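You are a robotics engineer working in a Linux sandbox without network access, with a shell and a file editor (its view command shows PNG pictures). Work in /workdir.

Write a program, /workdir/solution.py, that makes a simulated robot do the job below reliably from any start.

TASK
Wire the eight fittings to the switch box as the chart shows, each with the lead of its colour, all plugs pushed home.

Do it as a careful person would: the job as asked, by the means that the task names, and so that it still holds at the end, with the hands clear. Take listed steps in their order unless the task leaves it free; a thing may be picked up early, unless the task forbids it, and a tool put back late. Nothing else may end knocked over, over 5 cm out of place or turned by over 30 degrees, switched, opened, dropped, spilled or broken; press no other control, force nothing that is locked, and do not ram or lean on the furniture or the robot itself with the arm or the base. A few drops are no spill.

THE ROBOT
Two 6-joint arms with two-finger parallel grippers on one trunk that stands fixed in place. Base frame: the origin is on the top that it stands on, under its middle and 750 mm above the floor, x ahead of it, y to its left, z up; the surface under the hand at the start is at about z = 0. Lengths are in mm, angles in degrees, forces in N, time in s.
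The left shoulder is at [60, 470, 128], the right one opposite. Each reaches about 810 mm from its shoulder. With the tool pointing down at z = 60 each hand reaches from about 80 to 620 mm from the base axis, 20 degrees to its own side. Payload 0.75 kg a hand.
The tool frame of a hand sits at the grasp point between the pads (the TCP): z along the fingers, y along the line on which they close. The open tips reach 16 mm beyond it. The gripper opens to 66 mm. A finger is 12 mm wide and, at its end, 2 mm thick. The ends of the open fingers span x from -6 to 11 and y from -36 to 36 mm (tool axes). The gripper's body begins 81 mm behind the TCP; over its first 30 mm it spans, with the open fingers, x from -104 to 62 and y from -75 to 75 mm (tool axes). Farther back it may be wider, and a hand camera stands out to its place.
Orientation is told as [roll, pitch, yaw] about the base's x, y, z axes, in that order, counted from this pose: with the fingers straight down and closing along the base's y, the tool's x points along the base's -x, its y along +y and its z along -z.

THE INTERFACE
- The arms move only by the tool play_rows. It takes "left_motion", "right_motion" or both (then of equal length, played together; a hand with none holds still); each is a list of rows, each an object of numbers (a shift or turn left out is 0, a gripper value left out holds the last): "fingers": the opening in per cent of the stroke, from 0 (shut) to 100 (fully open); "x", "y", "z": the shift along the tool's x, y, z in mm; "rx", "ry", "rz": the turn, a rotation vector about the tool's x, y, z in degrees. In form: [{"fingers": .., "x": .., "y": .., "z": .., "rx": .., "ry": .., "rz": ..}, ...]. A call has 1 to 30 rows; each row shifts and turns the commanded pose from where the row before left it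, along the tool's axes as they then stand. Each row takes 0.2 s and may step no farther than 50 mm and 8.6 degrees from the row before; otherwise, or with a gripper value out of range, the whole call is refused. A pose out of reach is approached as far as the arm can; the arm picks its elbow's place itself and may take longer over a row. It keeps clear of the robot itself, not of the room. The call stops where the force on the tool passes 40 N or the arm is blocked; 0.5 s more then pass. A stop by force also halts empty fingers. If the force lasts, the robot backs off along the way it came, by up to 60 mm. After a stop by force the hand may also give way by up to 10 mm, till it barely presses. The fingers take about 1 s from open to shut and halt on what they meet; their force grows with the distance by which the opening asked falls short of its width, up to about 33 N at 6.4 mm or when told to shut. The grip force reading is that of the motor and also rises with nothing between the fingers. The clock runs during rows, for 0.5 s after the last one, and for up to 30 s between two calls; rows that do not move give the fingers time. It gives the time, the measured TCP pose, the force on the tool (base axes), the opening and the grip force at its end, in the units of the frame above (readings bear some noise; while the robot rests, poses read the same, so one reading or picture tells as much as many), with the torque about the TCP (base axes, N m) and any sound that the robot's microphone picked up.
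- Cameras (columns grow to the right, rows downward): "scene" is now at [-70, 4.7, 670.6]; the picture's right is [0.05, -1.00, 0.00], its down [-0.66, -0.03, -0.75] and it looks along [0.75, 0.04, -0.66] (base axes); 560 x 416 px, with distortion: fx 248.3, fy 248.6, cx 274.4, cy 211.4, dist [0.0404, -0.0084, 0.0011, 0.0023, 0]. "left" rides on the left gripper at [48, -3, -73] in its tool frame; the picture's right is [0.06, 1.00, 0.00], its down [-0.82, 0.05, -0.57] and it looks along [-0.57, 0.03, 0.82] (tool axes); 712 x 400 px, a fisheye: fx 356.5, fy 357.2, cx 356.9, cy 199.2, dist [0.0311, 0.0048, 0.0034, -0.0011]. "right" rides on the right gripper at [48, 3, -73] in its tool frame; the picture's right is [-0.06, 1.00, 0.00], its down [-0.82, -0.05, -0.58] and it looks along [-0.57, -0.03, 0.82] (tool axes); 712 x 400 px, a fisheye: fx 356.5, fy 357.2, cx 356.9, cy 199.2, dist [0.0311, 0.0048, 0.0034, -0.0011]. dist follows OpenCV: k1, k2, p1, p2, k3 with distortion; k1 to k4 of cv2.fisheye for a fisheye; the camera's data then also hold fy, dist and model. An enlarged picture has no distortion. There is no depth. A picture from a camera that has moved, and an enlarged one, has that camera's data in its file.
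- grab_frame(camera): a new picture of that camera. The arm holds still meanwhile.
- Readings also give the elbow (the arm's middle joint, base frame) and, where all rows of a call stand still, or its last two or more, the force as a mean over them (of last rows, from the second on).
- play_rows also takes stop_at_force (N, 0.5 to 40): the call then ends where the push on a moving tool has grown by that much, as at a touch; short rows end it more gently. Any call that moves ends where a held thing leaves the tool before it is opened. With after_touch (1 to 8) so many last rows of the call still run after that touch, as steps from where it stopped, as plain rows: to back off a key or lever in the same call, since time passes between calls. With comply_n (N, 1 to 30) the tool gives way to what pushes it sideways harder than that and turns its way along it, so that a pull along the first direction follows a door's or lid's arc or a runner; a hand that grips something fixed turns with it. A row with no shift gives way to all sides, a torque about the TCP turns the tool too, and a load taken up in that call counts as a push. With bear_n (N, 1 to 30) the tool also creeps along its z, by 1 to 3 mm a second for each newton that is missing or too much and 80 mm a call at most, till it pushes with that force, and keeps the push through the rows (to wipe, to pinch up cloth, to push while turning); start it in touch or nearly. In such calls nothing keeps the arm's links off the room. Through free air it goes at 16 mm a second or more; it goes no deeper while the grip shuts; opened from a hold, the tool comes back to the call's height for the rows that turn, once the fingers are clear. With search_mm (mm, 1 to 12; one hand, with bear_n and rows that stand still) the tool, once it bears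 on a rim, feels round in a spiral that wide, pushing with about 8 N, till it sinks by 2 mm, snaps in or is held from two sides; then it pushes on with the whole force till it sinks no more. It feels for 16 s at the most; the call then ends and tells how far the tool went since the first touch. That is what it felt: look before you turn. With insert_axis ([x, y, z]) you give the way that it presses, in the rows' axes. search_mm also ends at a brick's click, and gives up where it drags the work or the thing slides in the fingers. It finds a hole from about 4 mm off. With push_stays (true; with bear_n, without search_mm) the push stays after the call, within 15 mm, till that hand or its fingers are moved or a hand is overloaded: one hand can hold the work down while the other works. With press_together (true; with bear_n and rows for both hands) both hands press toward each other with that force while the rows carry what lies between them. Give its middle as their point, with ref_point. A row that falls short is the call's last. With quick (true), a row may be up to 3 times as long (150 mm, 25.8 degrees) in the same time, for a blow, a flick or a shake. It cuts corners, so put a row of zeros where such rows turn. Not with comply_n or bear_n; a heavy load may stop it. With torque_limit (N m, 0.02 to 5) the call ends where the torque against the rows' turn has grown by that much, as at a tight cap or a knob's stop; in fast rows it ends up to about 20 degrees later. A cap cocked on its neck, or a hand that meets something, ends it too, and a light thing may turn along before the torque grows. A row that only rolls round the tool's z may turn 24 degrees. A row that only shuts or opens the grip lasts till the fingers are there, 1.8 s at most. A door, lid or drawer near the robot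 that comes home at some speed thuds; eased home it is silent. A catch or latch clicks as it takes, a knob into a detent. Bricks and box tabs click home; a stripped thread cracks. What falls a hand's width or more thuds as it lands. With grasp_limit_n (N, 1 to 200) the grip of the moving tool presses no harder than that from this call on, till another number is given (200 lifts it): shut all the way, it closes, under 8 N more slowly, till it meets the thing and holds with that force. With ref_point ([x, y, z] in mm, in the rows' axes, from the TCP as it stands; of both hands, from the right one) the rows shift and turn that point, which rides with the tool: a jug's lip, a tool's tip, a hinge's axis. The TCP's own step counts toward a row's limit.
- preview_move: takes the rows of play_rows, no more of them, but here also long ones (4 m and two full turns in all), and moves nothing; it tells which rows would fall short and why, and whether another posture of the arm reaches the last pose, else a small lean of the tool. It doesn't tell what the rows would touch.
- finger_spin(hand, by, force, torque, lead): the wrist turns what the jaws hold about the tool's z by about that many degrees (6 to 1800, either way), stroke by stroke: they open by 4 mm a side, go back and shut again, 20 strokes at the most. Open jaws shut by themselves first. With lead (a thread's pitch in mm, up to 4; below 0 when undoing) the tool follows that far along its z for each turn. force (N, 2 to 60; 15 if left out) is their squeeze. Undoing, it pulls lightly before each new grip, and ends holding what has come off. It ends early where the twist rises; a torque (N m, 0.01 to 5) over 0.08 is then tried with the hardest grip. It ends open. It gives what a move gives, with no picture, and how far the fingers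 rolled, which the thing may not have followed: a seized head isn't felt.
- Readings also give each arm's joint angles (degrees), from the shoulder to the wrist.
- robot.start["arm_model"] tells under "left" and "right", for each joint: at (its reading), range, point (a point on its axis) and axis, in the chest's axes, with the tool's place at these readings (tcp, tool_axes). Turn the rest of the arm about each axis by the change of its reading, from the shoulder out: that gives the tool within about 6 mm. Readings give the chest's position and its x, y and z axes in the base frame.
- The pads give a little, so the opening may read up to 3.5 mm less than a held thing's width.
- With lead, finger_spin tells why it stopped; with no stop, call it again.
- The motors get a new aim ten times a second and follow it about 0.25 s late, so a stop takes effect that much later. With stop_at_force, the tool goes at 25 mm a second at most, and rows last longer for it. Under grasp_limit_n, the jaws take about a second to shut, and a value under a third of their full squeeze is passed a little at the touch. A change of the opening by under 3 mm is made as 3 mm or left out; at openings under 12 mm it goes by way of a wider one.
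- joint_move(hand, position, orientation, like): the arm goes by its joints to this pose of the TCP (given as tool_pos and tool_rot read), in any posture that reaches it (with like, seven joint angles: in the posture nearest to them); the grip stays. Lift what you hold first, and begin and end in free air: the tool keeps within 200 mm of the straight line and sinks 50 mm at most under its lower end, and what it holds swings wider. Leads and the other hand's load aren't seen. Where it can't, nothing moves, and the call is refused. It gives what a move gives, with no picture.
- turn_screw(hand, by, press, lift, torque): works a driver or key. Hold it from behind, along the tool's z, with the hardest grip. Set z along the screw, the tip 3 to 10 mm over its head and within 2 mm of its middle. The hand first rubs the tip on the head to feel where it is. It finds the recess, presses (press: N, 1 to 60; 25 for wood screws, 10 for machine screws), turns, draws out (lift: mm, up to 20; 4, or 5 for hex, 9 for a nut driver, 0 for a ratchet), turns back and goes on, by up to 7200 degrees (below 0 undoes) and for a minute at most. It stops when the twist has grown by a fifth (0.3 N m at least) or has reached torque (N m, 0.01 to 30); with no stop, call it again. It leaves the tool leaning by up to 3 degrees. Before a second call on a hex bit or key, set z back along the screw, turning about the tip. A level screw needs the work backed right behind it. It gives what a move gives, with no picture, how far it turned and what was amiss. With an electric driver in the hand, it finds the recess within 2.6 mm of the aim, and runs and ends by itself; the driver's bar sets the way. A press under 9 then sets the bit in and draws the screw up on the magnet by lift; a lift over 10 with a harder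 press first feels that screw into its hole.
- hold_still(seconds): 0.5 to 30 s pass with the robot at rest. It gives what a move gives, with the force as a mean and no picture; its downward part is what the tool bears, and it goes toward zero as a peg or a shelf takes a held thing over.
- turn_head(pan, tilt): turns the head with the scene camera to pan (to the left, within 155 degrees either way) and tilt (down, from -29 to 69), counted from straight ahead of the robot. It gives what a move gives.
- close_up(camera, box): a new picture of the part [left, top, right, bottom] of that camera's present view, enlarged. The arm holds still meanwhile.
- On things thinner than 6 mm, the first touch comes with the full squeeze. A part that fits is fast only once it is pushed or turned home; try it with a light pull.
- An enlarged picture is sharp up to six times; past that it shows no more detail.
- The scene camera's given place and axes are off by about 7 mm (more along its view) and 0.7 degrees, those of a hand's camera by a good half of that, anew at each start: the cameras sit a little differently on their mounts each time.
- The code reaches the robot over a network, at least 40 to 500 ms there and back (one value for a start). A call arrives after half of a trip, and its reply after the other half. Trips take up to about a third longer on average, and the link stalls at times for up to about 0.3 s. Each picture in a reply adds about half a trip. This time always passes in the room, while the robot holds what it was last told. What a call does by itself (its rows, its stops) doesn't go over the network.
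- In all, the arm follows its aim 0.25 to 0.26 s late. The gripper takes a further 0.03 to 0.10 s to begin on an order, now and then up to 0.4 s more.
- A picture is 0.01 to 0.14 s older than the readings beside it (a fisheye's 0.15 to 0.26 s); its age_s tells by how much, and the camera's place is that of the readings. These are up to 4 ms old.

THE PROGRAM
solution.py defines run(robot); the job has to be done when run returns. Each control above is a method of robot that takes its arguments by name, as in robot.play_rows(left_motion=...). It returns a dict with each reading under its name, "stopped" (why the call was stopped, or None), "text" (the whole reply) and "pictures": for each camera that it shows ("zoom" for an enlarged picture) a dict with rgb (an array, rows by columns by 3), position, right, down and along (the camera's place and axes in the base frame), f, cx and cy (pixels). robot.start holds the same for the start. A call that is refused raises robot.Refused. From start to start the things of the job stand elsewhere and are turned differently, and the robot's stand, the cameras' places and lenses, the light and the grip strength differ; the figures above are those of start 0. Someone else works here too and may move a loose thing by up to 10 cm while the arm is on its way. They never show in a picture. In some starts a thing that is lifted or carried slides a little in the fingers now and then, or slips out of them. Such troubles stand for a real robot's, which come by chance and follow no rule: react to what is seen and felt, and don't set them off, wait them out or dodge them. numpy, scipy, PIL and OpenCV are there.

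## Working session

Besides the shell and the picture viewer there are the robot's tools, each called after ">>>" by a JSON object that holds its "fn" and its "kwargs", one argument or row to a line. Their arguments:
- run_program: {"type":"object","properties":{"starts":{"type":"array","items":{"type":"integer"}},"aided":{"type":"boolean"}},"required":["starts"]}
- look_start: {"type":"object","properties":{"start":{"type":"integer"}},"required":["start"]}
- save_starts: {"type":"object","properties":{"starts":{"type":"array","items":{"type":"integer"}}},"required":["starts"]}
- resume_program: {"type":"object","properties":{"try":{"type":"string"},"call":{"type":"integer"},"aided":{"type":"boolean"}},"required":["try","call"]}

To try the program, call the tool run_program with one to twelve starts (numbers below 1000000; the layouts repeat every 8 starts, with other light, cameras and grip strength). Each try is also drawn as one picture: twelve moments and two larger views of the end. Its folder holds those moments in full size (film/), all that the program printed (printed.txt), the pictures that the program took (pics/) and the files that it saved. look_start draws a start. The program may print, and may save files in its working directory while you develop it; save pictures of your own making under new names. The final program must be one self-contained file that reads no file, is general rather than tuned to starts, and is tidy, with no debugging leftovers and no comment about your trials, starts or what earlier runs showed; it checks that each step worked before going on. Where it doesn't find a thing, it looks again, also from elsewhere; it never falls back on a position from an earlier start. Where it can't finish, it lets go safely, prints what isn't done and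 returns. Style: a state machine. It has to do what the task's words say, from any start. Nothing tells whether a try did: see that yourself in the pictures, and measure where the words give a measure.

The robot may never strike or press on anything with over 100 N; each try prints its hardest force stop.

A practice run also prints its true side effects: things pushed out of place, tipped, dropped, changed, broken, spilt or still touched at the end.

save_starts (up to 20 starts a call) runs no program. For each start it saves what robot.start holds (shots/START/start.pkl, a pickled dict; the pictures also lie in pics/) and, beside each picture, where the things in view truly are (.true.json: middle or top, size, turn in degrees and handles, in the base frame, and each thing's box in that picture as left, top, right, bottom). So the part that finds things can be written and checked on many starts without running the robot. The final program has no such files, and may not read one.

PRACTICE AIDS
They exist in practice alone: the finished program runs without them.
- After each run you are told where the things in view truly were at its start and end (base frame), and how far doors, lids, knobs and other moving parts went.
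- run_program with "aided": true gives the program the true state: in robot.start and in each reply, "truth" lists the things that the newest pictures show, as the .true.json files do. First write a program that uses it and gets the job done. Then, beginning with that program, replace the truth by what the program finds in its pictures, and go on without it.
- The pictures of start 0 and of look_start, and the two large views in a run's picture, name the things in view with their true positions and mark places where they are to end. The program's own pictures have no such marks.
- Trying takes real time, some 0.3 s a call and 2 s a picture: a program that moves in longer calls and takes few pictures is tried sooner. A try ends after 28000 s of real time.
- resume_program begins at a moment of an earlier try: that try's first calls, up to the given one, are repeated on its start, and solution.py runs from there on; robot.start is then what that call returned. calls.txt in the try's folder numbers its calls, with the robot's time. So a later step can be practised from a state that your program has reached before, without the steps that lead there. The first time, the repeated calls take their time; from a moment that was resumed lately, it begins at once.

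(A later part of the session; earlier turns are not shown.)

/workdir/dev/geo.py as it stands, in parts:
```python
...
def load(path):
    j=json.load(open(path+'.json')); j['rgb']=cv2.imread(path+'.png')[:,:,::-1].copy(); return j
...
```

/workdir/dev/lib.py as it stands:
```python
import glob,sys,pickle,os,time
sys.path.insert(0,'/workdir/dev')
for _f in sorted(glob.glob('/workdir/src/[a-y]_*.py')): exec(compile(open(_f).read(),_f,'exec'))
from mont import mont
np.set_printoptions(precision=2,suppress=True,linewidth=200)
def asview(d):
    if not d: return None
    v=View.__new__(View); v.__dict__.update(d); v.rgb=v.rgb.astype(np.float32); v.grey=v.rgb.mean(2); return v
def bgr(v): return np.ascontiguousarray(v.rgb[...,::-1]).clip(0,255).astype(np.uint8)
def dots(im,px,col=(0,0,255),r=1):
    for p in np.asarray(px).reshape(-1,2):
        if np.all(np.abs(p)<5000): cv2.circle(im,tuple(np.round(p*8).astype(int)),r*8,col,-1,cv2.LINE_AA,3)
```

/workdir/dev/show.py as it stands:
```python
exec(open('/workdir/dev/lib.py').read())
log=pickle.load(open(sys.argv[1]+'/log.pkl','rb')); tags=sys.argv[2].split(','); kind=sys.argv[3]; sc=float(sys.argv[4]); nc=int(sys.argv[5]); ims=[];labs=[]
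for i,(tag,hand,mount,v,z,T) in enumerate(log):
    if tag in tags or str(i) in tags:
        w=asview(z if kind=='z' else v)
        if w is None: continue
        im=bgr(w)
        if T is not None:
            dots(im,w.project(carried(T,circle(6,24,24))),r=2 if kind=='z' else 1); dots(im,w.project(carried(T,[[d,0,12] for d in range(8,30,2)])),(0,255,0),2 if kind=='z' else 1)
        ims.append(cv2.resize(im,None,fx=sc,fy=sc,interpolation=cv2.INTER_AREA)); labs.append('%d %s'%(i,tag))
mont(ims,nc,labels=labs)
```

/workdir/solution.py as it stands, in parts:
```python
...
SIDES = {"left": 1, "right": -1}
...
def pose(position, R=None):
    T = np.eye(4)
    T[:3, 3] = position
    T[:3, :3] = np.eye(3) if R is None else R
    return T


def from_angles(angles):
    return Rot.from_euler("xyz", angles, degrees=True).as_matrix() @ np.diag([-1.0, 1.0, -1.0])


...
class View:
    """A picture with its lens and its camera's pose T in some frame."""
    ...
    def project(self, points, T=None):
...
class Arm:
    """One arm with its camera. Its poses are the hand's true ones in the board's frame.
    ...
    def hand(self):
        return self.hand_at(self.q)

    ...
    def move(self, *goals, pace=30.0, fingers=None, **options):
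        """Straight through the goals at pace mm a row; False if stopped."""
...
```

View /workdir/start0/pics/000_scene.png

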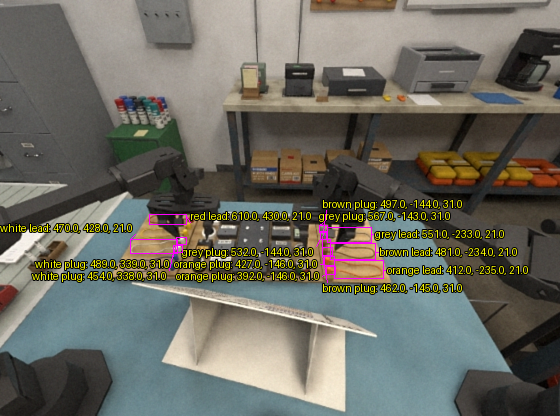

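```bash
cd /workdir; ls runs/017_start4 runs/017_start4/film; tail -60 runs/017_start4/printed.txt | cut -c1-220; cat dev/mont.py
```

```text
runs/017_start4:
calls.txt
film
film.png
log.pkl
pics
printed.txt
solution.py

runs/017_start4/film:
00_0s.png
01_24s.png
02_48s.png
03_84s.png
04_106s.png
05_137s.png
06_174s.png
07_217s.png
08_273s.png
09_386s.png
10_478s.png
11_566s.png
  press 14 [-29.2 -25.9  61.4] [  2.3 -19.   79.7] F [3.5, 4.1, 18.3] w 12.6 33.3 ['heard: snap']
    tau [0.12, 11.32, 7.62, -0.67, 1.94, 0.02] want [0.0, 8.4, 4.86, -0.56, 0.67, -0.0] defl [0.0, 1.82, 1.23, -0.41, 1.04, -0.02] tip [-0.4 -0.6 -9.6]
  relaxed [-29.1 -25.7  61.3] [  2.3 -19.   79.8] F [1.0, 1.6, 1.2] w 12.6 33.0 []
  home marks 9 corr [-0.1  0.3  0.   0.  -0.  -0. ] t 455.0
    top 0.98 [-30.2 -26.1  36.4] [ 1.3 -0.9] off [-0.1  0.1  0.   0.2  0.2 -0. ]
TROUBLE the right arm cannot reach that far
(-1, 3) BILGE PUMP
  find marks 10 corr [-0.4  0.2 -0.1 -0.   0.   0. ] t 466.1
    top 0.47 [ -17.7 -250.1   40.3] [-5.  23.8] off [ -0.2 -15.1  16.3 -24.6  -5.1   0. ]
TROUBLE no plug
(-1, 4) BOW LIGHT
  find marks 10 corr [-0.   0.1 -0.3 -0.   0.   0. ] t 472.1
    top 1.00 [  17.2 -233.7   24.3] [-0.7 -2. ] off [-0.3  1.3  0.3  2.  -0.7  0. ]
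    boot -89.98740748566517
  plan (np.float64(0.0), 0, 0, 0) (np.float64(85.72396137735154), np.float64(82.70453206214529))
    at [ 0.3 -1.2 -2.8 -0.3  0.4 -0.3] trim 0.9131438252612291
  shut [  15.6 -231.8   49.4] [-0.8 -1.8 90.3] F [-1.1, -0.5, 4.9] w 12.5 32.9 []
  pulled marks 0 corr [0. 0. 0. 0. 0. 0.] t 483.7
    top 0.94 [  16.1 -234.4   37.3] [-0.3 -0.1] off [-0.3 -0.3 -2.9 -1.7  0.5 -0. ]
  carried [-113.   -98.2  109.1] [-0.5 -1.6 66. ] F [-1.5, -3.1, -1.0] w 12.5 33.3 []
  over marks 4 corr [ 0.6 -0.4  0.1 -0.  -0.   0. ] t 488.9
    top 0.91 [-113.5 -101.    83.9] [-0.3 -0.1] off [ 0.1  0.   0.1  0.1 -0.3  0. ]
    at [-0.8  0.4  4.2]
  above marks 4 corr [-0.1  0.   0.1  0.  -0.   0. ] t 492.2
    trim 0.4289384059212899 [-0.3  0.3  4. ]
  enter [-112.   -96.9   68.8] [-0.4 -1.4 65.6] F [-1.7, -1.4, 7.3] w 12.5 32.8 []
    tip [-0.1  0.6 -2.5]
  in marks 3 corr [ 0.1 -0.1 -0.  -0.   0.   0. ] t 496.3
    top 0.92 [-113.3  -99.8   43.5] [0.5 1.1] off [-0.2 -0.3  0.1 -0.9  0.6 -0. ]
  press 14 [-111.9  -97.2   61.4] [-0.4 -1.3 65.7] F [-3.4, -2.1, 23.1] w 12.5 33.0 ['heard: snap']
    tau [-0.71, 11.04, 5.5, -0.29, -0.81, -0.03] want [0.0, 6.9, 4.05, 0.03, 0.03, 0.0] defl [0.0, 1.49, 1.02, 0.02, 0.05, 0.0] tip [ -0.    0.3 -10. ]
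  relaxed [-111.9  -97.1   61.4] [-0.3 -1.4 65.7] F [-1.9, -2.6, 3.4] w 12.5 33.4 []
  home marks 3 corr [ 0. -0.  0.  0.  0.  0.] t 501.5
    top 0.92 [-113.2 -100.    36.1] [0.5 1.2] off [-0.2 -0.4  0.1 -1.1  0.5 -0. ]
TROUBLE the right arm cannot reach that far
(-1, 5) 7
  find marks 9 corr [-0.2  0.6 -0.2 -0.   0.  -0. ] t 512.5
    top 0.99 [  51.3 -232.5   24.9] [-2.2 -4.5] off [-1.2  2.5  0.9  4.5 -2.3  0. ]
    boot -159.1097609312303
  plan (np.float64(3.5249161332489622), 35, -10, -10) (np.float64(180.04417981592275), np.float64(20.626157042852924))
    at [ 0.6  2.9  0.3 -0.  -0.2 -0.1] trim 0.9486244540250267
  shut [  48.5 -236.5   47.3] [  7.  -37.7   5.8] F [-1.6, -1.2, 2.4] w 12.6 33.1 []
  pulled marks 0 corr [0. 0. 0. 0. 0. 0.] t 527.9
    top 0.94 [  51.4 -233.5   37.7] [ 0.4 -3.8] off [-0.6 -0.3 -0.2 -2.   2.1  0.2]
  carried [ 82.6 -23.8 127.7] [  1.6 -37.5  54.6] F [-4.3, -2.5, -1.0] w 12.6 32.8 []
  over marks 6 corr [ 0.3 -0.3  0.4  0.   0.  -0.1] t 534.1
    top 1.00 [ 83.7 -22.2 105. ] [ 0. -0.] off [-0.2 -0.2 -0.1  0.1  0.2  0. ]
    at [ 1.2 -2.4  4.3]
  above marks 5 corr [ 0.2  0.1 -0.   0.1 -0.  -0. ] t 537.8
    trim 1.3062099074290174 [-0.1 -1.3  4.2]
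  enter [ 90.2 -27.9  67.1] [  3.5 -37.9  52.5] F [-4.7, -4.7, 9.9] w 12.6 33.0 []
    tip [ 0.5  0.6 -2. ]
  in marks 6 corr [ 0.1  0.1  0.1  0.  -0.  -0. ] t 547.9
    top 0.95 [ 90.4 -25.7  44.3] [ 2.  -0.9] off [-0.3 -0.2  0.1 -0.4  1.1  0. ]
  press 14 [ 89.5 -28.3  59.5] [  3.4 -37.5  52.9] F [5.8, 4.1, 20.4] w 12.6 33.3 ['heard: snap']
    tau [0.71, 14.4, 9.97, -0.6, 3.52, 0.06] want [0.0, 9.56, 5.8, -0.53, 1.58, -0.01] defl [0.0, 2.07, 1.46, -0.39, 2.44, -0.04] tip [-0.4  0.1 -9.6]
  relaxed [ 89.7 -27.9  59.5] [  3.3 -37.5  53. ] F [-1.5, -0.1, -0.6] w 12.6 33.5 []
  home marks 7 corr [ 0.1 -0.1 -0.1 -0.   0.   0.1] t 553.3
    top 0.97 [ 90.  -25.9  36.4] [ 1.5 -1.1] off [-0.1  0.   0.1  0.3  0.5  0. ]
TROUBLE the right arm cannot reach that far
import sys,cv2,numpy as np
def mont(ims,nc,out='tmp/m.png',labels=None):
    H=max(i.shape[0] for i in ims); W=max(i.shape[1] for i in ims)
    nr=(len(ims)+nc-1)//nc; M=np.zeros((nr*H,nc*W,3),np.uint8)
    for k,i in enumerate(ims):
        if i.ndim==2: i=np.dstack([i]*3)
        y,x=k//nc*H,k%nc*W
        M[y:y+i.shape[0],x:x+i.shape[1]]=i
        if labels: cv2.putText(M,str(labels[k]),(x+4,y+14),0,0.45,(0,255,0),1)
    cv2.imwrite(out,M)
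if __name__=='__main__':
    nc=int(sys.argv[1]); s=float(sys.argv[2]); fs=sys.argv[3:]
    mont([cv2.resize(cv2.imread(f),None,fx=s,fy=s,interpolation=cv2.INTER_AREA) for f in fs],nc,labels=[f.replace('runs/','').replace('pics/','') for f in fs])
```

View /workdir/runs/017_start4/film.png

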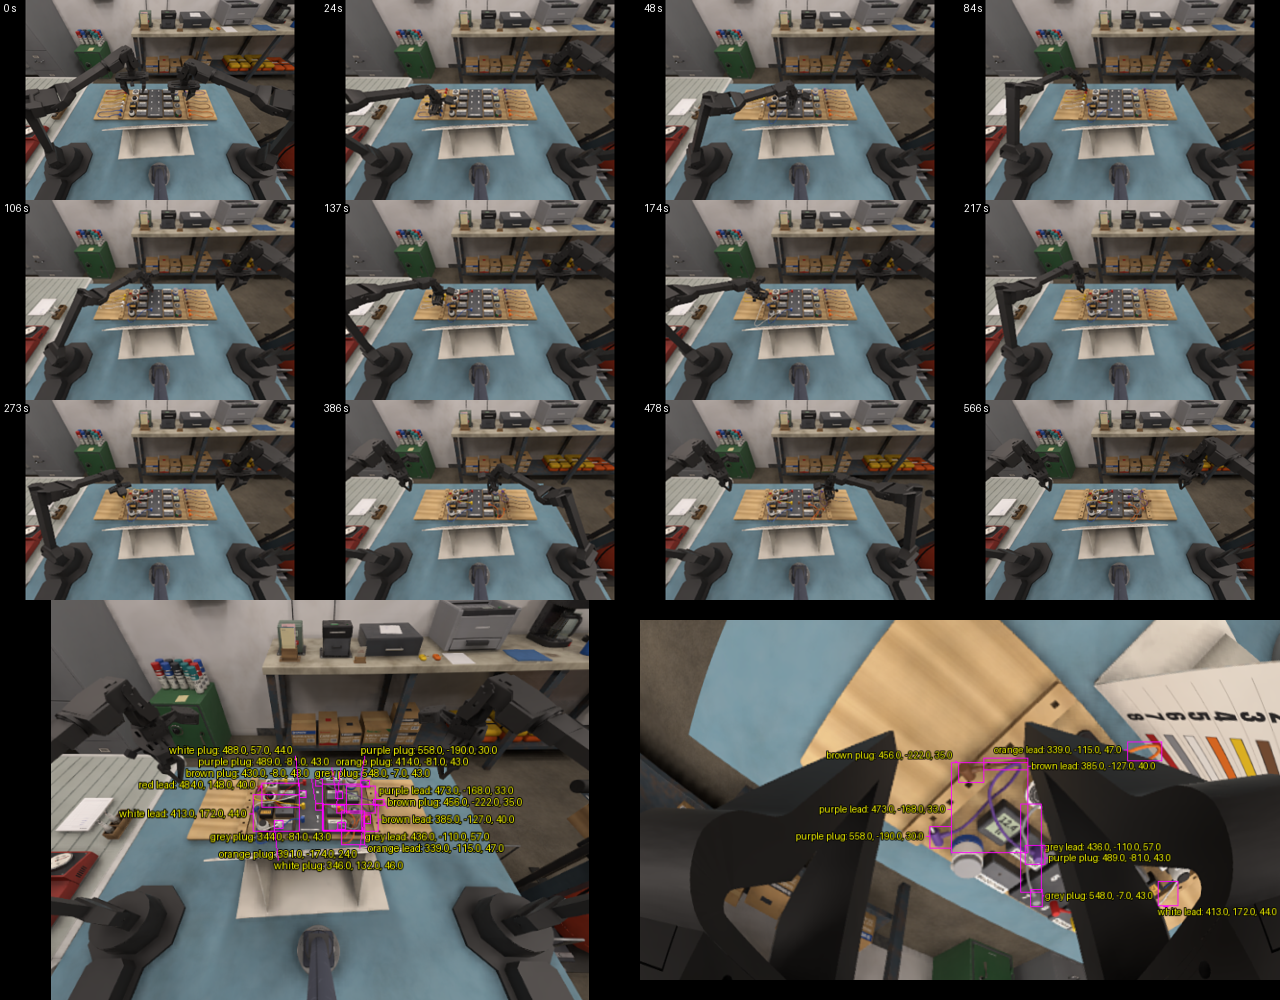

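```bash
cd /workdir; python3 dev/show.py runs/017_start4 overview v 0.7 3; cat shots/0/pics/*scene.true.json 2>/dev/null | head -c 2500; ls shots/0 shots/0/pics
```

```text
{"time_s": 0.0, "things": [{"name": "grey lead", "centre": [551.0, -233.0, 21.0], "corners": [[567.0, -156.0, 36.0], [532.0, -156.0, 36.0], [537.0, -302.0, 14.0], [566.0, -299.0, 14.0]], "top_z": 36.0, "box": [327, 227, 371, 242]}, {"name": "grey plug", "centre": [567.0, -143.0, 31.0], "size": [27.0, 14.0, 34.0], "yaw": -89.0, "tilt": 0, "foot_top_z": [15.0, 48.0], "box": [319, 225, 327, 232]}, {"name": "grey plug", "centre": [532.0, -144.0, 31.0], "size": [27.0, 14.0, 34.0], "yaw": -89.0, "tilt": 0, "foot_top_z": [15.0, 48.0], "box": [320, 231, 326, 239]}, {"name": "orange lead", "centre": [412.0, -235.0, 21.0], "corners": [[427.0, -158.0, 36.0], [392.0, -159.0, 36.0], [400.0, -301.0, 14.0], [425.0, -300.0, 14.0]], "top_z": 36.0, "box": [334, 260, 383, 278]}, {"name": "orange plug", "centre": [427.0, -146.0, 31.0], "size": [27.0, 14.0, 34.0], "yaw": -89.0, "tilt": 0, "foot_top_z": [15.0, 48.0], "box": [324, 256, 334, 265]}, {"name": "orange plug", "centre": [392.0, -146.0, 31.0], "size": [27.0, 14.0, 34.0], "yaw": -89.0, "tilt": 0, "foot_top_z": [15.0, 48.0], "box": [326, 266, 335, 274]}, {"name": "purple lead", "centre": [621.0, -232.0, 21.0], "corners": [[637.0, -155.0, 36.0], [602.0, -155.0, 36.0], [610.0, -297.0, 14.0], [635.0, -297.0, 14.0]], "top_z": 36.0}, {"name": "purple plug", "centre": [637.0, -142.0, 31.0], "size": [27.0, 14.0, 34.0], "yaw": -89.0, "tilt": 0, "foot_top_z": [15.0, 48.0]}, {"name": "purple plug", "centre": [602.0, -143.0, 31.0], "size": [27.0, 14.0, 34.0], "yaw": -89.0, "tilt": 0, "foot_top_z": [15.0, 48.0]}, {"name": "brown lead", "centre": [481.0, -234.0, 21.0], "corners":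 [[497.0, -157.0, 36.0], [462.0, -158.0, 36.0], [472.0, -297.0, 14.0], [499.0, -296.0, 14.0]], "top_z": 36.0, "box": [330, 243, 375, 259]}, {"name": "brown plug", "centre": [497.0, -144.0, 31.0], "size": [27.0, 14.0, 34.0], "yaw": -89.0, "tilt": 0, "foot_top_z": [15.0, 48.0], "box": [322, 239, 330, 247]}, {"name": "brown plug", "centre": [462.0, -145.0, 31.0], "size": [27.0, 14.0, 34.0], "yaw": -89.0, "tilt": 0, "foot_top_z": [15.0, 48.0], "box": [322, 247, 332, 255]}, {"name": "white lead", "centre": [470.0, 428.0, 21.0], "corners": [[478.0, 497.0, 14.0], [453.0, 496.0, 14.0], [454.0, 350.0, 36.0], [489.0, 351.0, 36.0]], "top_z": 36.0, "box": [130, 239, 177, 253]}, {"name": "white plug", "centre": [489.0, 339.0, 31.0], "size": [27.0, 14.0, 34.0], "yaw": 91.0, "tilt": 0, "foot_top_z": [15.0, 48.0], "box": [176, 237, 186, 244]}, {"name": "white plug", "centre"shots/0:
pics
start.pkl

shots/0/pics:
000_left.json
000_left.png
000_left.true.json
000_right.json
000_right.png
000_right.true.json
000_scene.json
000_scene.png
000_scene.true.json
```

View /workdir/tmp/m.png

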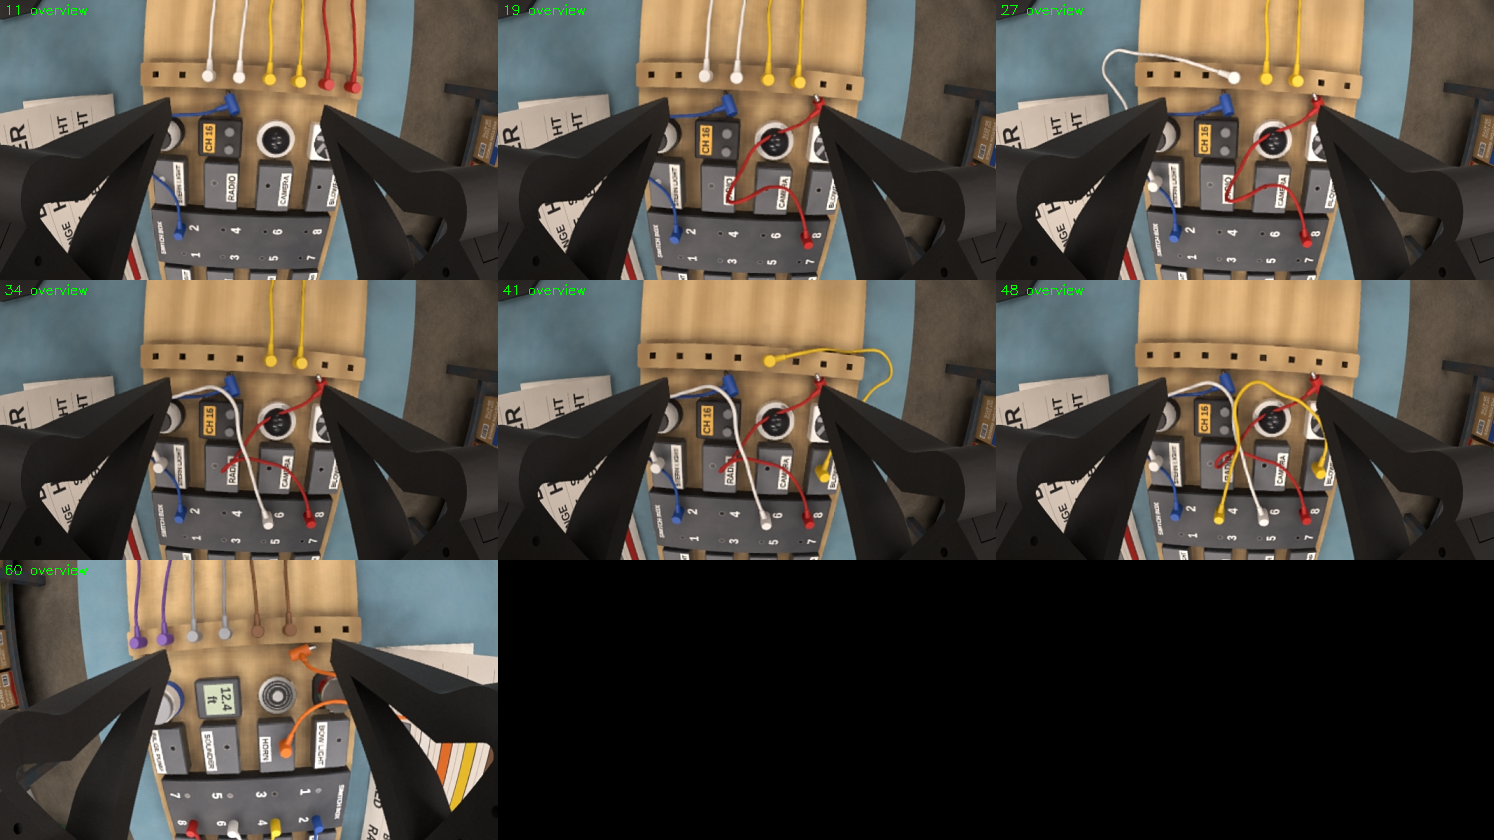

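```bash
cd /workdir; ls runs/006_start1 runs/006_start1/pics runs/003_start0/pics runs/005_start0/pics | head -120; cat runs/006_start1/solution.py | head -60; ls -l --time-style=full-iso runs/006_start*/printed.txt runs/011*/printed.txt runs/012*/printed.txt runs/010*/printed.txt runs/005*/printed.txt; ls -l --time-style=full-iso runs/011*/solution.py runs/012*/solution.py
```

```text
runs/003_start0/pics:
000_left.json
000_left.png
000_right.json
000_right.png
000_scene.json
000_scene.png

runs/005_start0/pics:
000_left.json
000_left.png
000_right.json
000_right.png
000_scene.json
000_scene.png
006_left.json
006_left.png
008_left.json
008_left.png
011_left.json
011_left.png
012_zoom.json
012_zoom.png
013_scene.json
013_scene.png

runs/006_start1:
calls.txt
film
film.png
pics
printed.txt
solution.py

runs/006_start1/pics:
000_left.json
000_left.png
000_right.json
000_right.png
000_scene.json
000_scene.png
007_left.json
007_left.png
010_left.json
010_left.png
011_scene.json
011_scene.png
import numpy as np, pickle
from scipy.spatial.transform import Rotation as Rot
R0=np.diag([-1.,1.,-1.])
def rpy2R(r): return Rot.from_euler('xyz',r,degrees=True).as_matrix()@R0
def R2rpy(R): return Rot.from_matrix(R@R0).as_euler('xyz',degrees=True)
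def rows_to(p,R,p1,R1):
    rv=Rot.from_matrix(R.T@R1).as_rotvec(degrees=True)
    n=int(max(1,np.ceil(np.linalg.norm(p1-p)/40),np.ceil(np.linalg.norm(rv)/8)))
    out=[]; dR=Rot.from_rotvec(rv/n,degrees=True).as_matrix()
    for i in range(n):
        d=R.T@((p1-p)/n); out.append(dict(zip(['x','y','z','rx','ry','rz'],map(float,[*d,*(rv/n)])))); R=R@dR
    return out
def run(robot):
    last=[robot.start]
    def go(h,p1,R1):
        r=last[0]; p=np.array(r[h+'_tool_pos']); R=rpy2R(r[h+'_tool_rot'])
        r=robot.play_rows(**{h+'_motion':rows_to(p,R,np.array(p1,float),R1)}); last[0]=r
        0 and print(h,'aim',np.round(p1,1),R2rpy(R1).round(1),'got',r[h+'_tool_pos'],r[h+'_tool_rot'],r['stopped'],r[h+'_joint angles'],r[h+'_wrist_force'],r['time'],list(r['pictures']))
        return r
    go('right',[380,-350,260],rpy2R([0,0,0]))
    go('left',[380,200,260],rpy2R([0,0,0]))
    go('left',[380,180,260],rpy2R([0,0,-100]))
    go('left',[380,150,260],rpy2R([0,0,-170]))
    go('left',[380,110,250],rpy2R([0,-12,-165]))
    robot.grab_frame(camera='left')
    go('left',[330,120,280],rpy2R([0,-30,-165]))
    robot.grab_frame(camera='left')
    robot.grab_frame(camera='scene')
-rw-r--r-- 1 agent agent 1002 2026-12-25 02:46:52.141787679 +0000 runs/005_start0/printed.txt
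-rw-r--r-- 1 agent agent    0 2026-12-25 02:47:52.387574037 +0000 runs/006_start1/printed.txt
-rw-r--r-- 1 agent agent    0 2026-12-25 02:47:51.148488330 +0000 runs/006_start2/printed.txt
-rw-r--r-- 1 agent agent    0 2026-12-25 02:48:13.730041492 +0000 runs/006_start3/printed.txt
-rw-r--r-- 1 agent agent    0 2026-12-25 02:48:14.536258908 +0000 runs/006_start4/printed.txt
-rw-r--r-- 1 agent agent    0 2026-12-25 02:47:49.268190155 +0000 runs/006_start5/printed.txt
-rw-r--r-- 1 agent agent    0 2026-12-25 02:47:47.094739501 +0000 runs/006_start6/printed.txt
-rw-r--r-- 1 agent agent    0 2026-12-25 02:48:12.708367171 +0000 runs/006_start7/printed.txt
-rw-r--r-- 1 agent agent    0 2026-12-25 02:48:17.983858304 +0000 runs/006_start8/printed.txt
-rw-r--r-- 1 agent agent 5996 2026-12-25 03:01:05.246284063 +0000 runs/010_start4/printed.txt
-rw-r--r-- 1 agent agent  700 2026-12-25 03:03:01.822120824 +0000 runs/011_start13/printed.txt
-rw-r--r-- 1 agent agent  700 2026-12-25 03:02:53.293828219 +0000 runs/011_start4/printed.txt
-rw-r--r-- 1 agent agent    0 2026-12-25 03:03:41.394147058 +0000 runs/012_start13/printed.txt
-rw-r--r-- 1 agent agent    0 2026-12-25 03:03:42.657830301 +0000 runs/012_start4/printed.txt
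-rw-r--r-- 1 agent agent 3105 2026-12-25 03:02:17.465279918 +0000 runs/011_start13/solution.py
-rw-r--r-- 1 agent agent 3105 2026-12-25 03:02:19.848714403 +0000 runs/011_start4/solution.py
-rw-r--r-- 1 agent agent 3191 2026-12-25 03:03:40.981830230 +0000 runs/012_start13/solution.py
-rw-r--r-- 1 agent agent 3191 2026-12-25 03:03:42.290738180 +0000 runs/012_start4/solution.py
```

```bash
cd /workdir; python3 -c "
import pickle,numpy as np
for s in range(56):
    d=pickle.load(open(f'shots/{s}/start.pkl','rb'))
    if s<10 or max(abs(d['left_tool_pos'][1]),abs(d['right_tool_pos'][1]))>260: print(s,s%8,d['left_tool_pos'],d['left_tool_rot'],d['right_tool_pos'],d['right_tool_rot'],d['head pan, tilt'])
print(d.keys())
"; python3 dev/mont.py 4 0.8 shots/{1,8,16,48,2,3,5,6,7,9,10,11}/pics/000_scene.png
```

```text
0 0 [354.9, 220.1, 216.1] [0.8, 0.9, -0.3] [337.9, -95.0, 214.5] [-0.9, 0.7, 0.6] [3.0, 41.5]
1 1 [333.8, 116.3, 214.9] [1.0, 0.7, -0.3] [249.1, -656.8, 266.5] [0.1, 0.2, -0.1] [11.5, 42.0]
2 2 [317.3, 155.2, 260.4] [0.9, 0.8, -0.3] [318.0, -151.9, 251.7] [-0.8, 0.7, 0.5] [2.2, 50.1]
3 3 [325.8, 135.2, 215.0] [1.0, 0.8, -0.4] [330.8, -119.9, 215.1] [-1.0, 0.8, 0.4] [-4.0, 56.5]
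4 4 [334.2, 115.9, 256.5] [1.0, 0.8, -0.2] [329.8, -121.9, 215.2] [-0.9, 0.7, 0.4] [-0.1, 49.2]
5 5 [335.7, 108.6, 244.0] [1.1, 0.9, -0.4] [320.6, -147.5, 261.5] [-0.8, 0.8, 0.4] [9.1, 42.6]
6 6 [328.2, 129.8, 215.3] [0.9, 0.8, -0.3] [358.5, -213.0, 215.5] [-0.7, 1.0, 0.3] [-6.7, 46.5]
7 7 [324.6, 138.9, 215.1] [1.0, 0.8, -0.3] [324.3, -139.2, 264.0] [-0.9, 0.7, 0.4] [-2.0, 56.8]
8 0 [298.7, 743.0, 205.4] [-1.1, 1.1, 0.3] [334.6, -107.7, 215.1] [-0.9, 0.7, 0.5] [6.5, 43.3]
9 1 [321.0, 150.3, 267.8] [0.9, 0.7, -0.2] [314.2, -160.1, 215.3] [-0.8, 0.8, 0.5] [1.6, 56.4]
16 0 [323.3, 142.1, 243.1] [0.9, 0.7, -0.3] [272.3, -630.7, 259.0] [0.6, 1.1, -0.2] [6.9, 35.3]
48 0 [299.1, 742.9, 205.5] [-1.1, 1.1, 0.3] [270.1, -631.2, 214.4] [0.1, 0.4, -0.5] [13.0, 39.0]
dict_keys(['stopped', 'text', 'time', 'left_tool_pos', 'left_tool_rot', 'left_wrist_force', 'left_ft_torque', 'left_gripper_width', 'left_finger_force', 'left_joint angles', 'left_elbow', 'right_tool_pos', 'right_tool_rot', 'right_wrist_force', 'right_ft_torque', 'right_gripper_width', 'right_finger_force', 'right_joint angles', 'right_elbow', 'chest position', 'chest axes', 'head pan, tilt', 'pictures', 'arm_model'])
```

View /workdir/tmp/m.png

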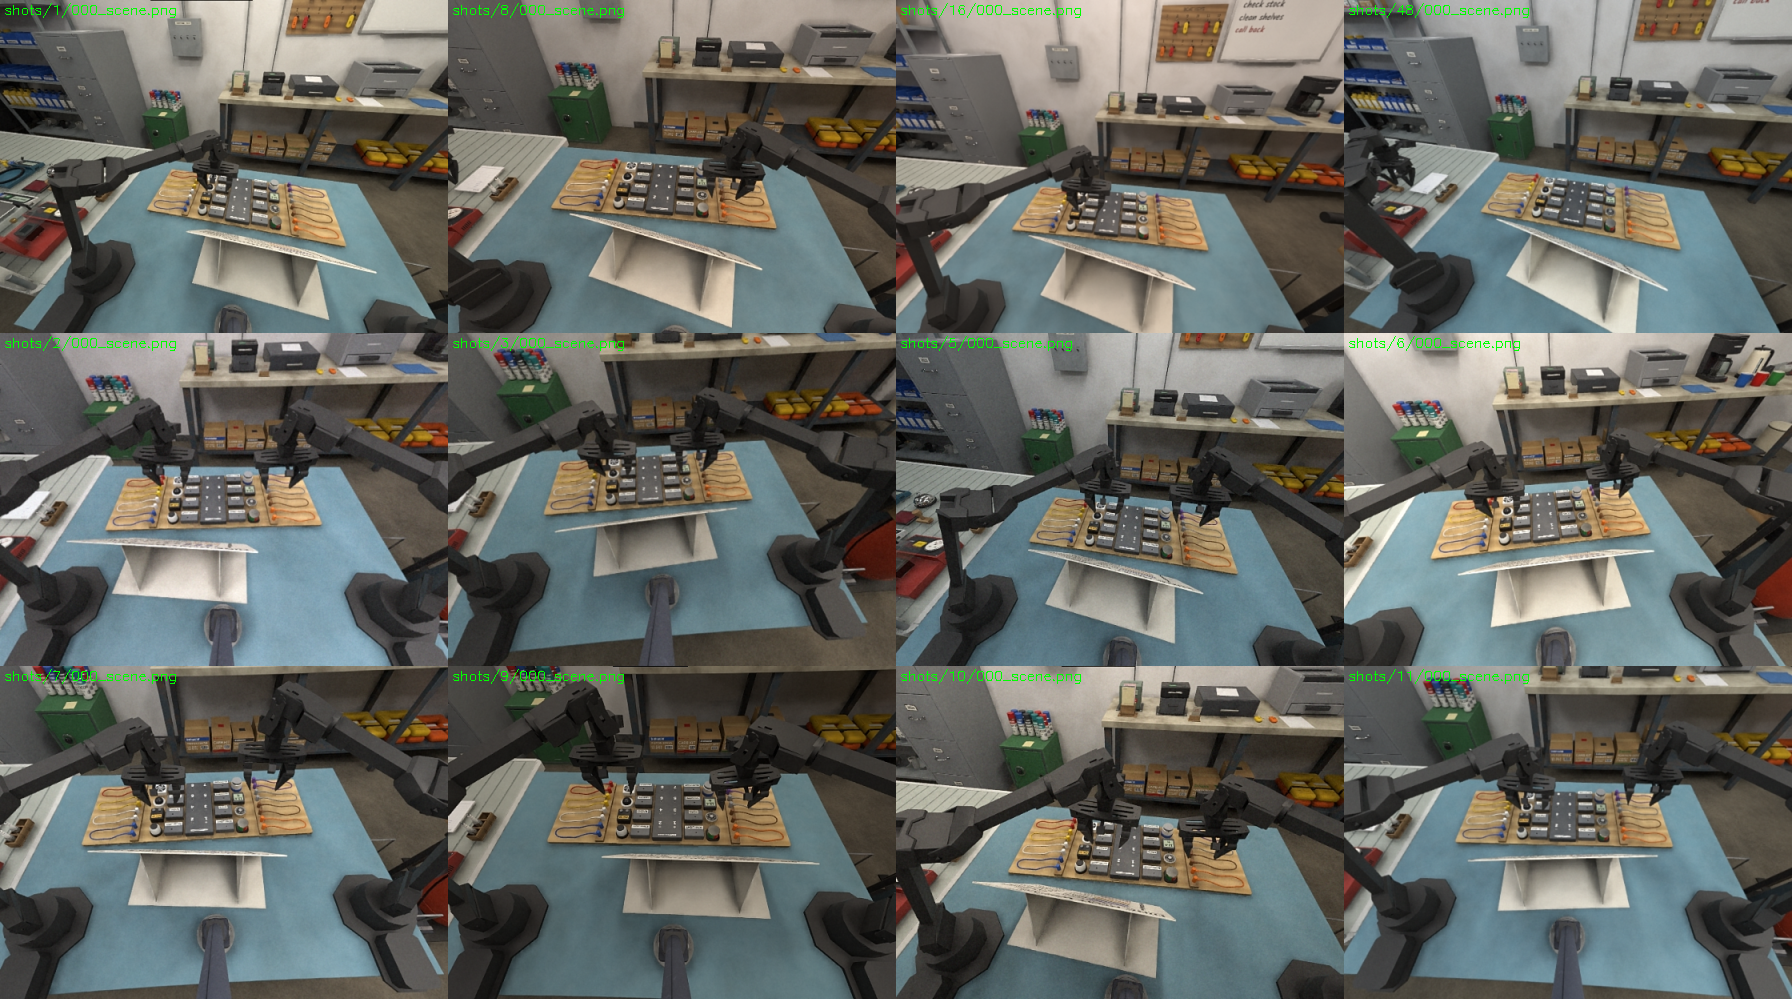

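```bash
cd /workdir; python3 dev/mont.py 3 0.85 runs/006_start{1,2,3,5,6,8}/pics/007_left.png runs/006_start{1,2,3,5,6,8}/pics/010_left.png
```

```text
[ WARN:0@0.070] global loadsave.cpp:275 findDecoder imread_('runs/006_start8/pics/007_left.png'): can't open/read file: check file path/integrity
Traceback (most recent call last):
  File "/workdir/dev/mont.py", line 13, in <module>
    mont([cv2.resize(cv2.imread(f),None,fx=s,fy=s,interpolation=cv2.INTER_AREA) for f in fs],nc,labels=[f.replace('runs/','').replace('pics/','') for f in fs])
          ~~~~~~~~~~^^^^^^^^^^^^^^^^^^^^^^^^^^^^^^^^^^^^^^^^^^^^^^^^^^^^^^^^^^^
cv2.error: OpenCV(4.12.0) /io/opencv/modules/imgproc/src/resize.cpp:4208: error: (-215:Assertion failed) !ssize.empty() in function 'resize'
```

View /workdir/tmp/m.png

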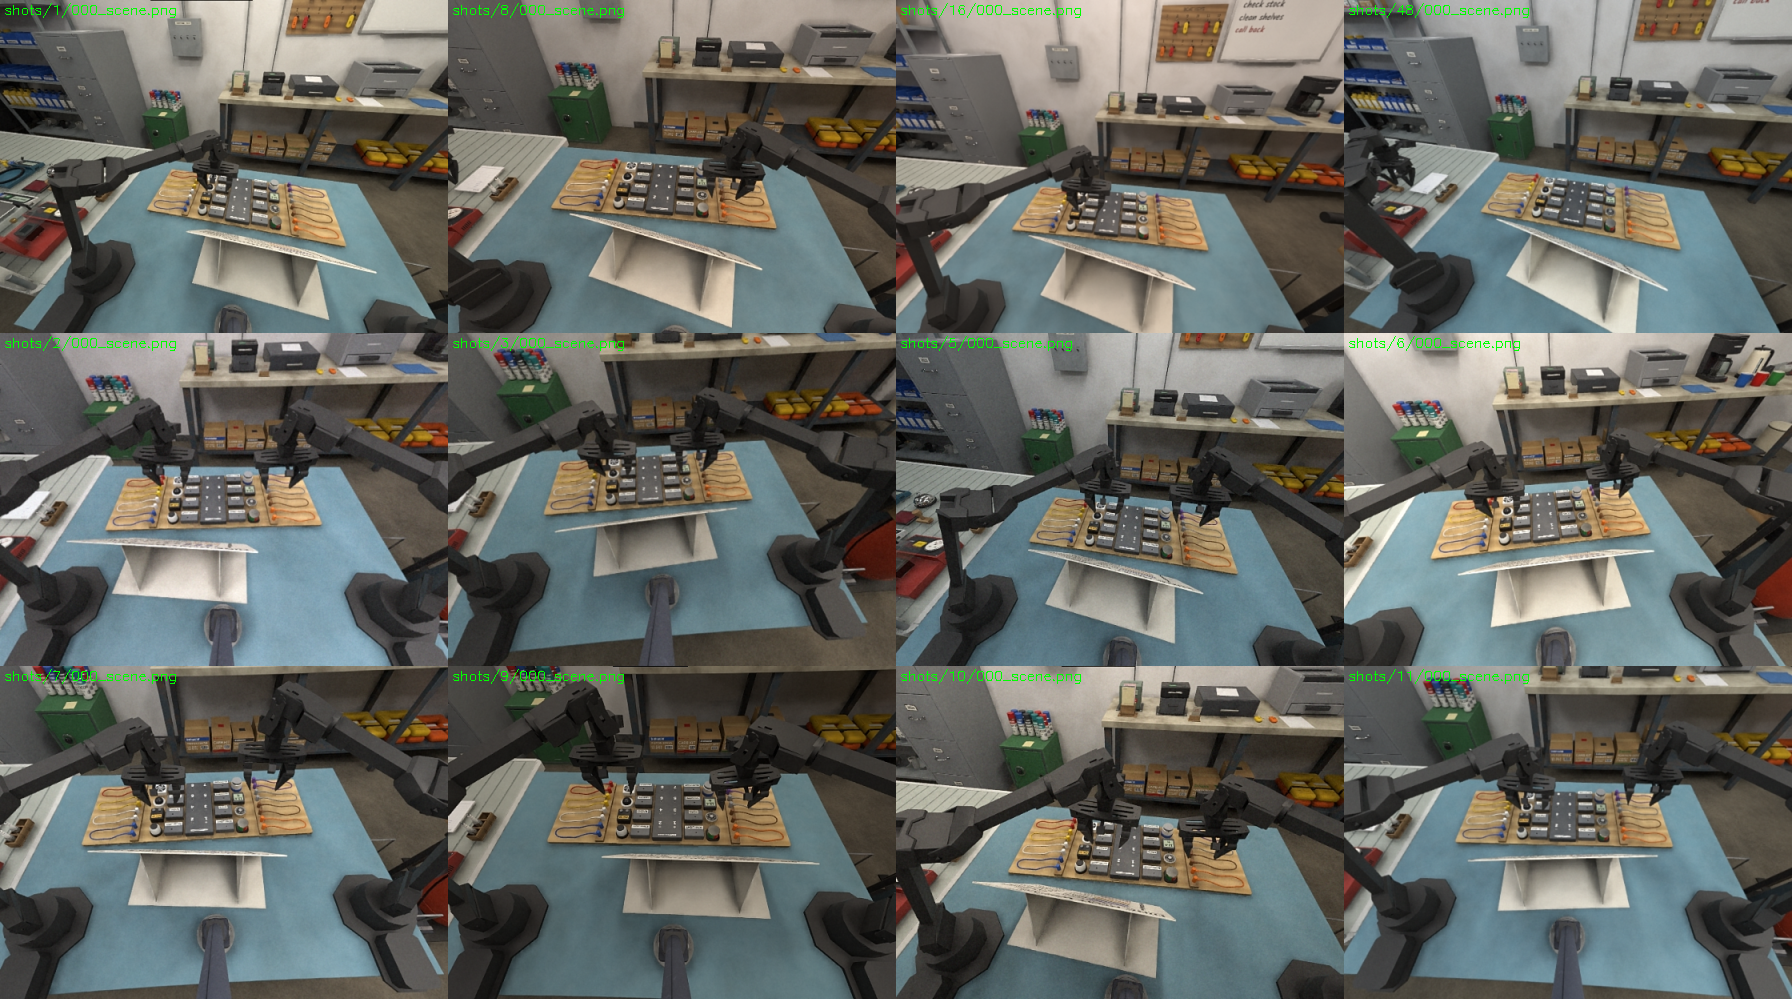

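```bash
cd /workdir; python3 dev/mont.py 3 0.8 runs/006_start{1,2,3}/pics/007_left.png runs/006_start{1,2,3}/pics/010_left.png && cp tmp/m.png tmp/m2.png
```

```text
[ WARN:0@0.049] global loadsave.cpp:275 findDecoder imread_('runs/006_start2/pics/010_left.png'): can't open/read file: check file path/integrity
Traceback (most recent call last):
  File "/workdir/dev/mont.py", line 13, in <module>
    mont([cv2.resize(cv2.imread(f),None,fx=s,fy=s,interpolation=cv2.INTER_AREA) for f in fs],nc,labels=[f.replace('runs/','').replace('pics/','') for f in fs])
          ~~~~~~~~~~^^^^^^^^^^^^^^^^^^^^^^^^^^^^^^^^^^^^^^^^^^^^^^^^^^^^^^^^^^^
cv2.error: OpenCV(4.12.0) /io/opencv/modules/imgproc/src/resize.cpp:4208: error: (-215:Assertion failed) !ssize.empty() in function 'resize'
```

View /workdir/tmp/m2.png

```text
The path /workdir/tmp/m2.png does not exist. Please provide a valid path.
```

```bash
cd /workdir; python3 dev/mont.py 3 0.75 $(ls runs/006_start{1,2,6}/pics/*_left.png | grep -v 000_)
```

```text
(no output)
```

View /workdir/tmp/m.png

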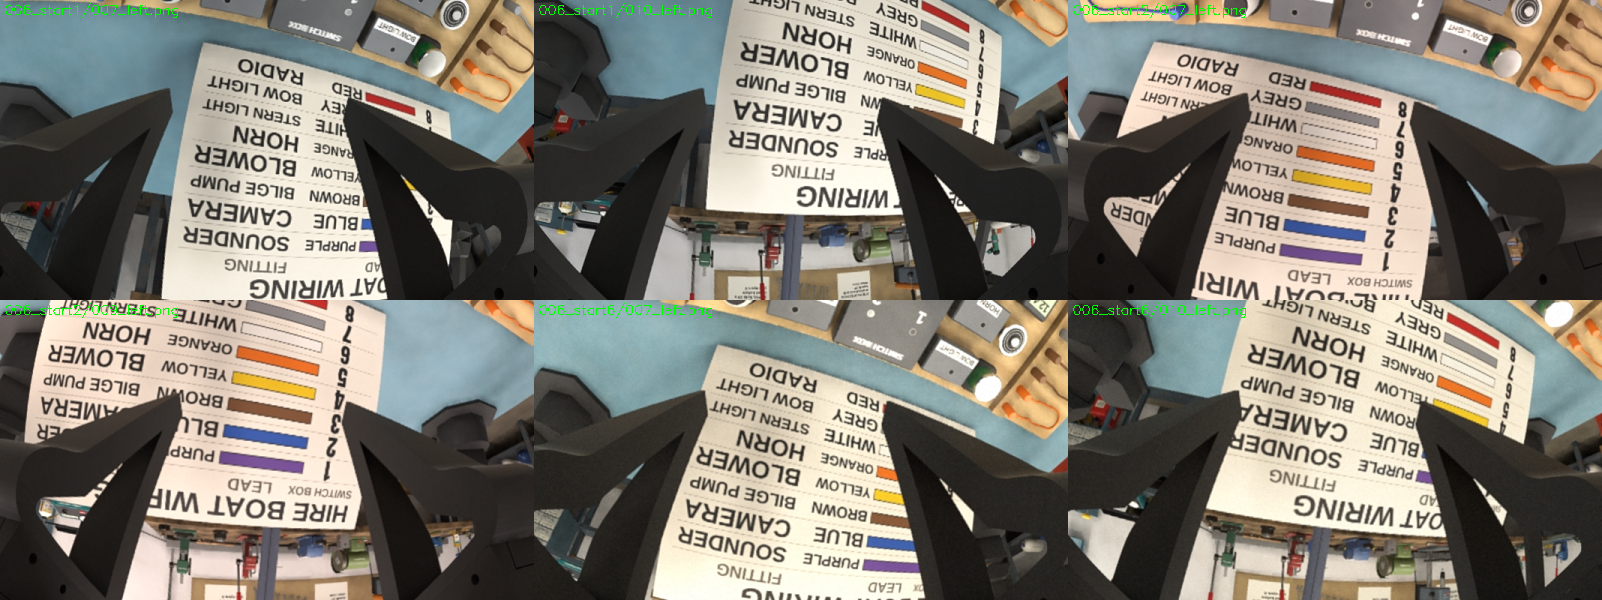

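```bash
cd /workdir; cat > dev/x4.py <<'EOF'

import pickle
np.set_printoptions(precision=1,suppress=True,linewidth=200)
def run(robot):
    arms={s:Arm(robot,s) for s in SIDES}
    for s,a in arms.items():
        up=a.hand; up[2,3]=340
        mid=up.copy(); mid[0,3]=min(up[0,3],300) if abs(up[1,3])>450 else up[0,3]
        print(s,a.move(up,pose([300,380*SIDES[s],340],from_angles([0,0,0]))),a.hand[:3,3],a.reply['time'])
    r=robot.turn_head(pan=0,tilt=48); print(list(r['pictures']),r['time'])
    v=View(robot.grab_frame(camera='scene')['pictures']['scene'])
    c=v.project([480,30,36]); box=[int(c[0]-95),int(c[1]-70),int(c[0]+95),int(c[1]+70)]
    z=robot.close_up(camera='scene',box=box)['pictures']['zoom']
    print(z['rgb'].shape,z['f'])
    pickle.dump(z,open('z.pkl','wb'))
EOF
cat src/[a-e]_*.py dev/x4.py > solution.py
```

```text
(no output)
```

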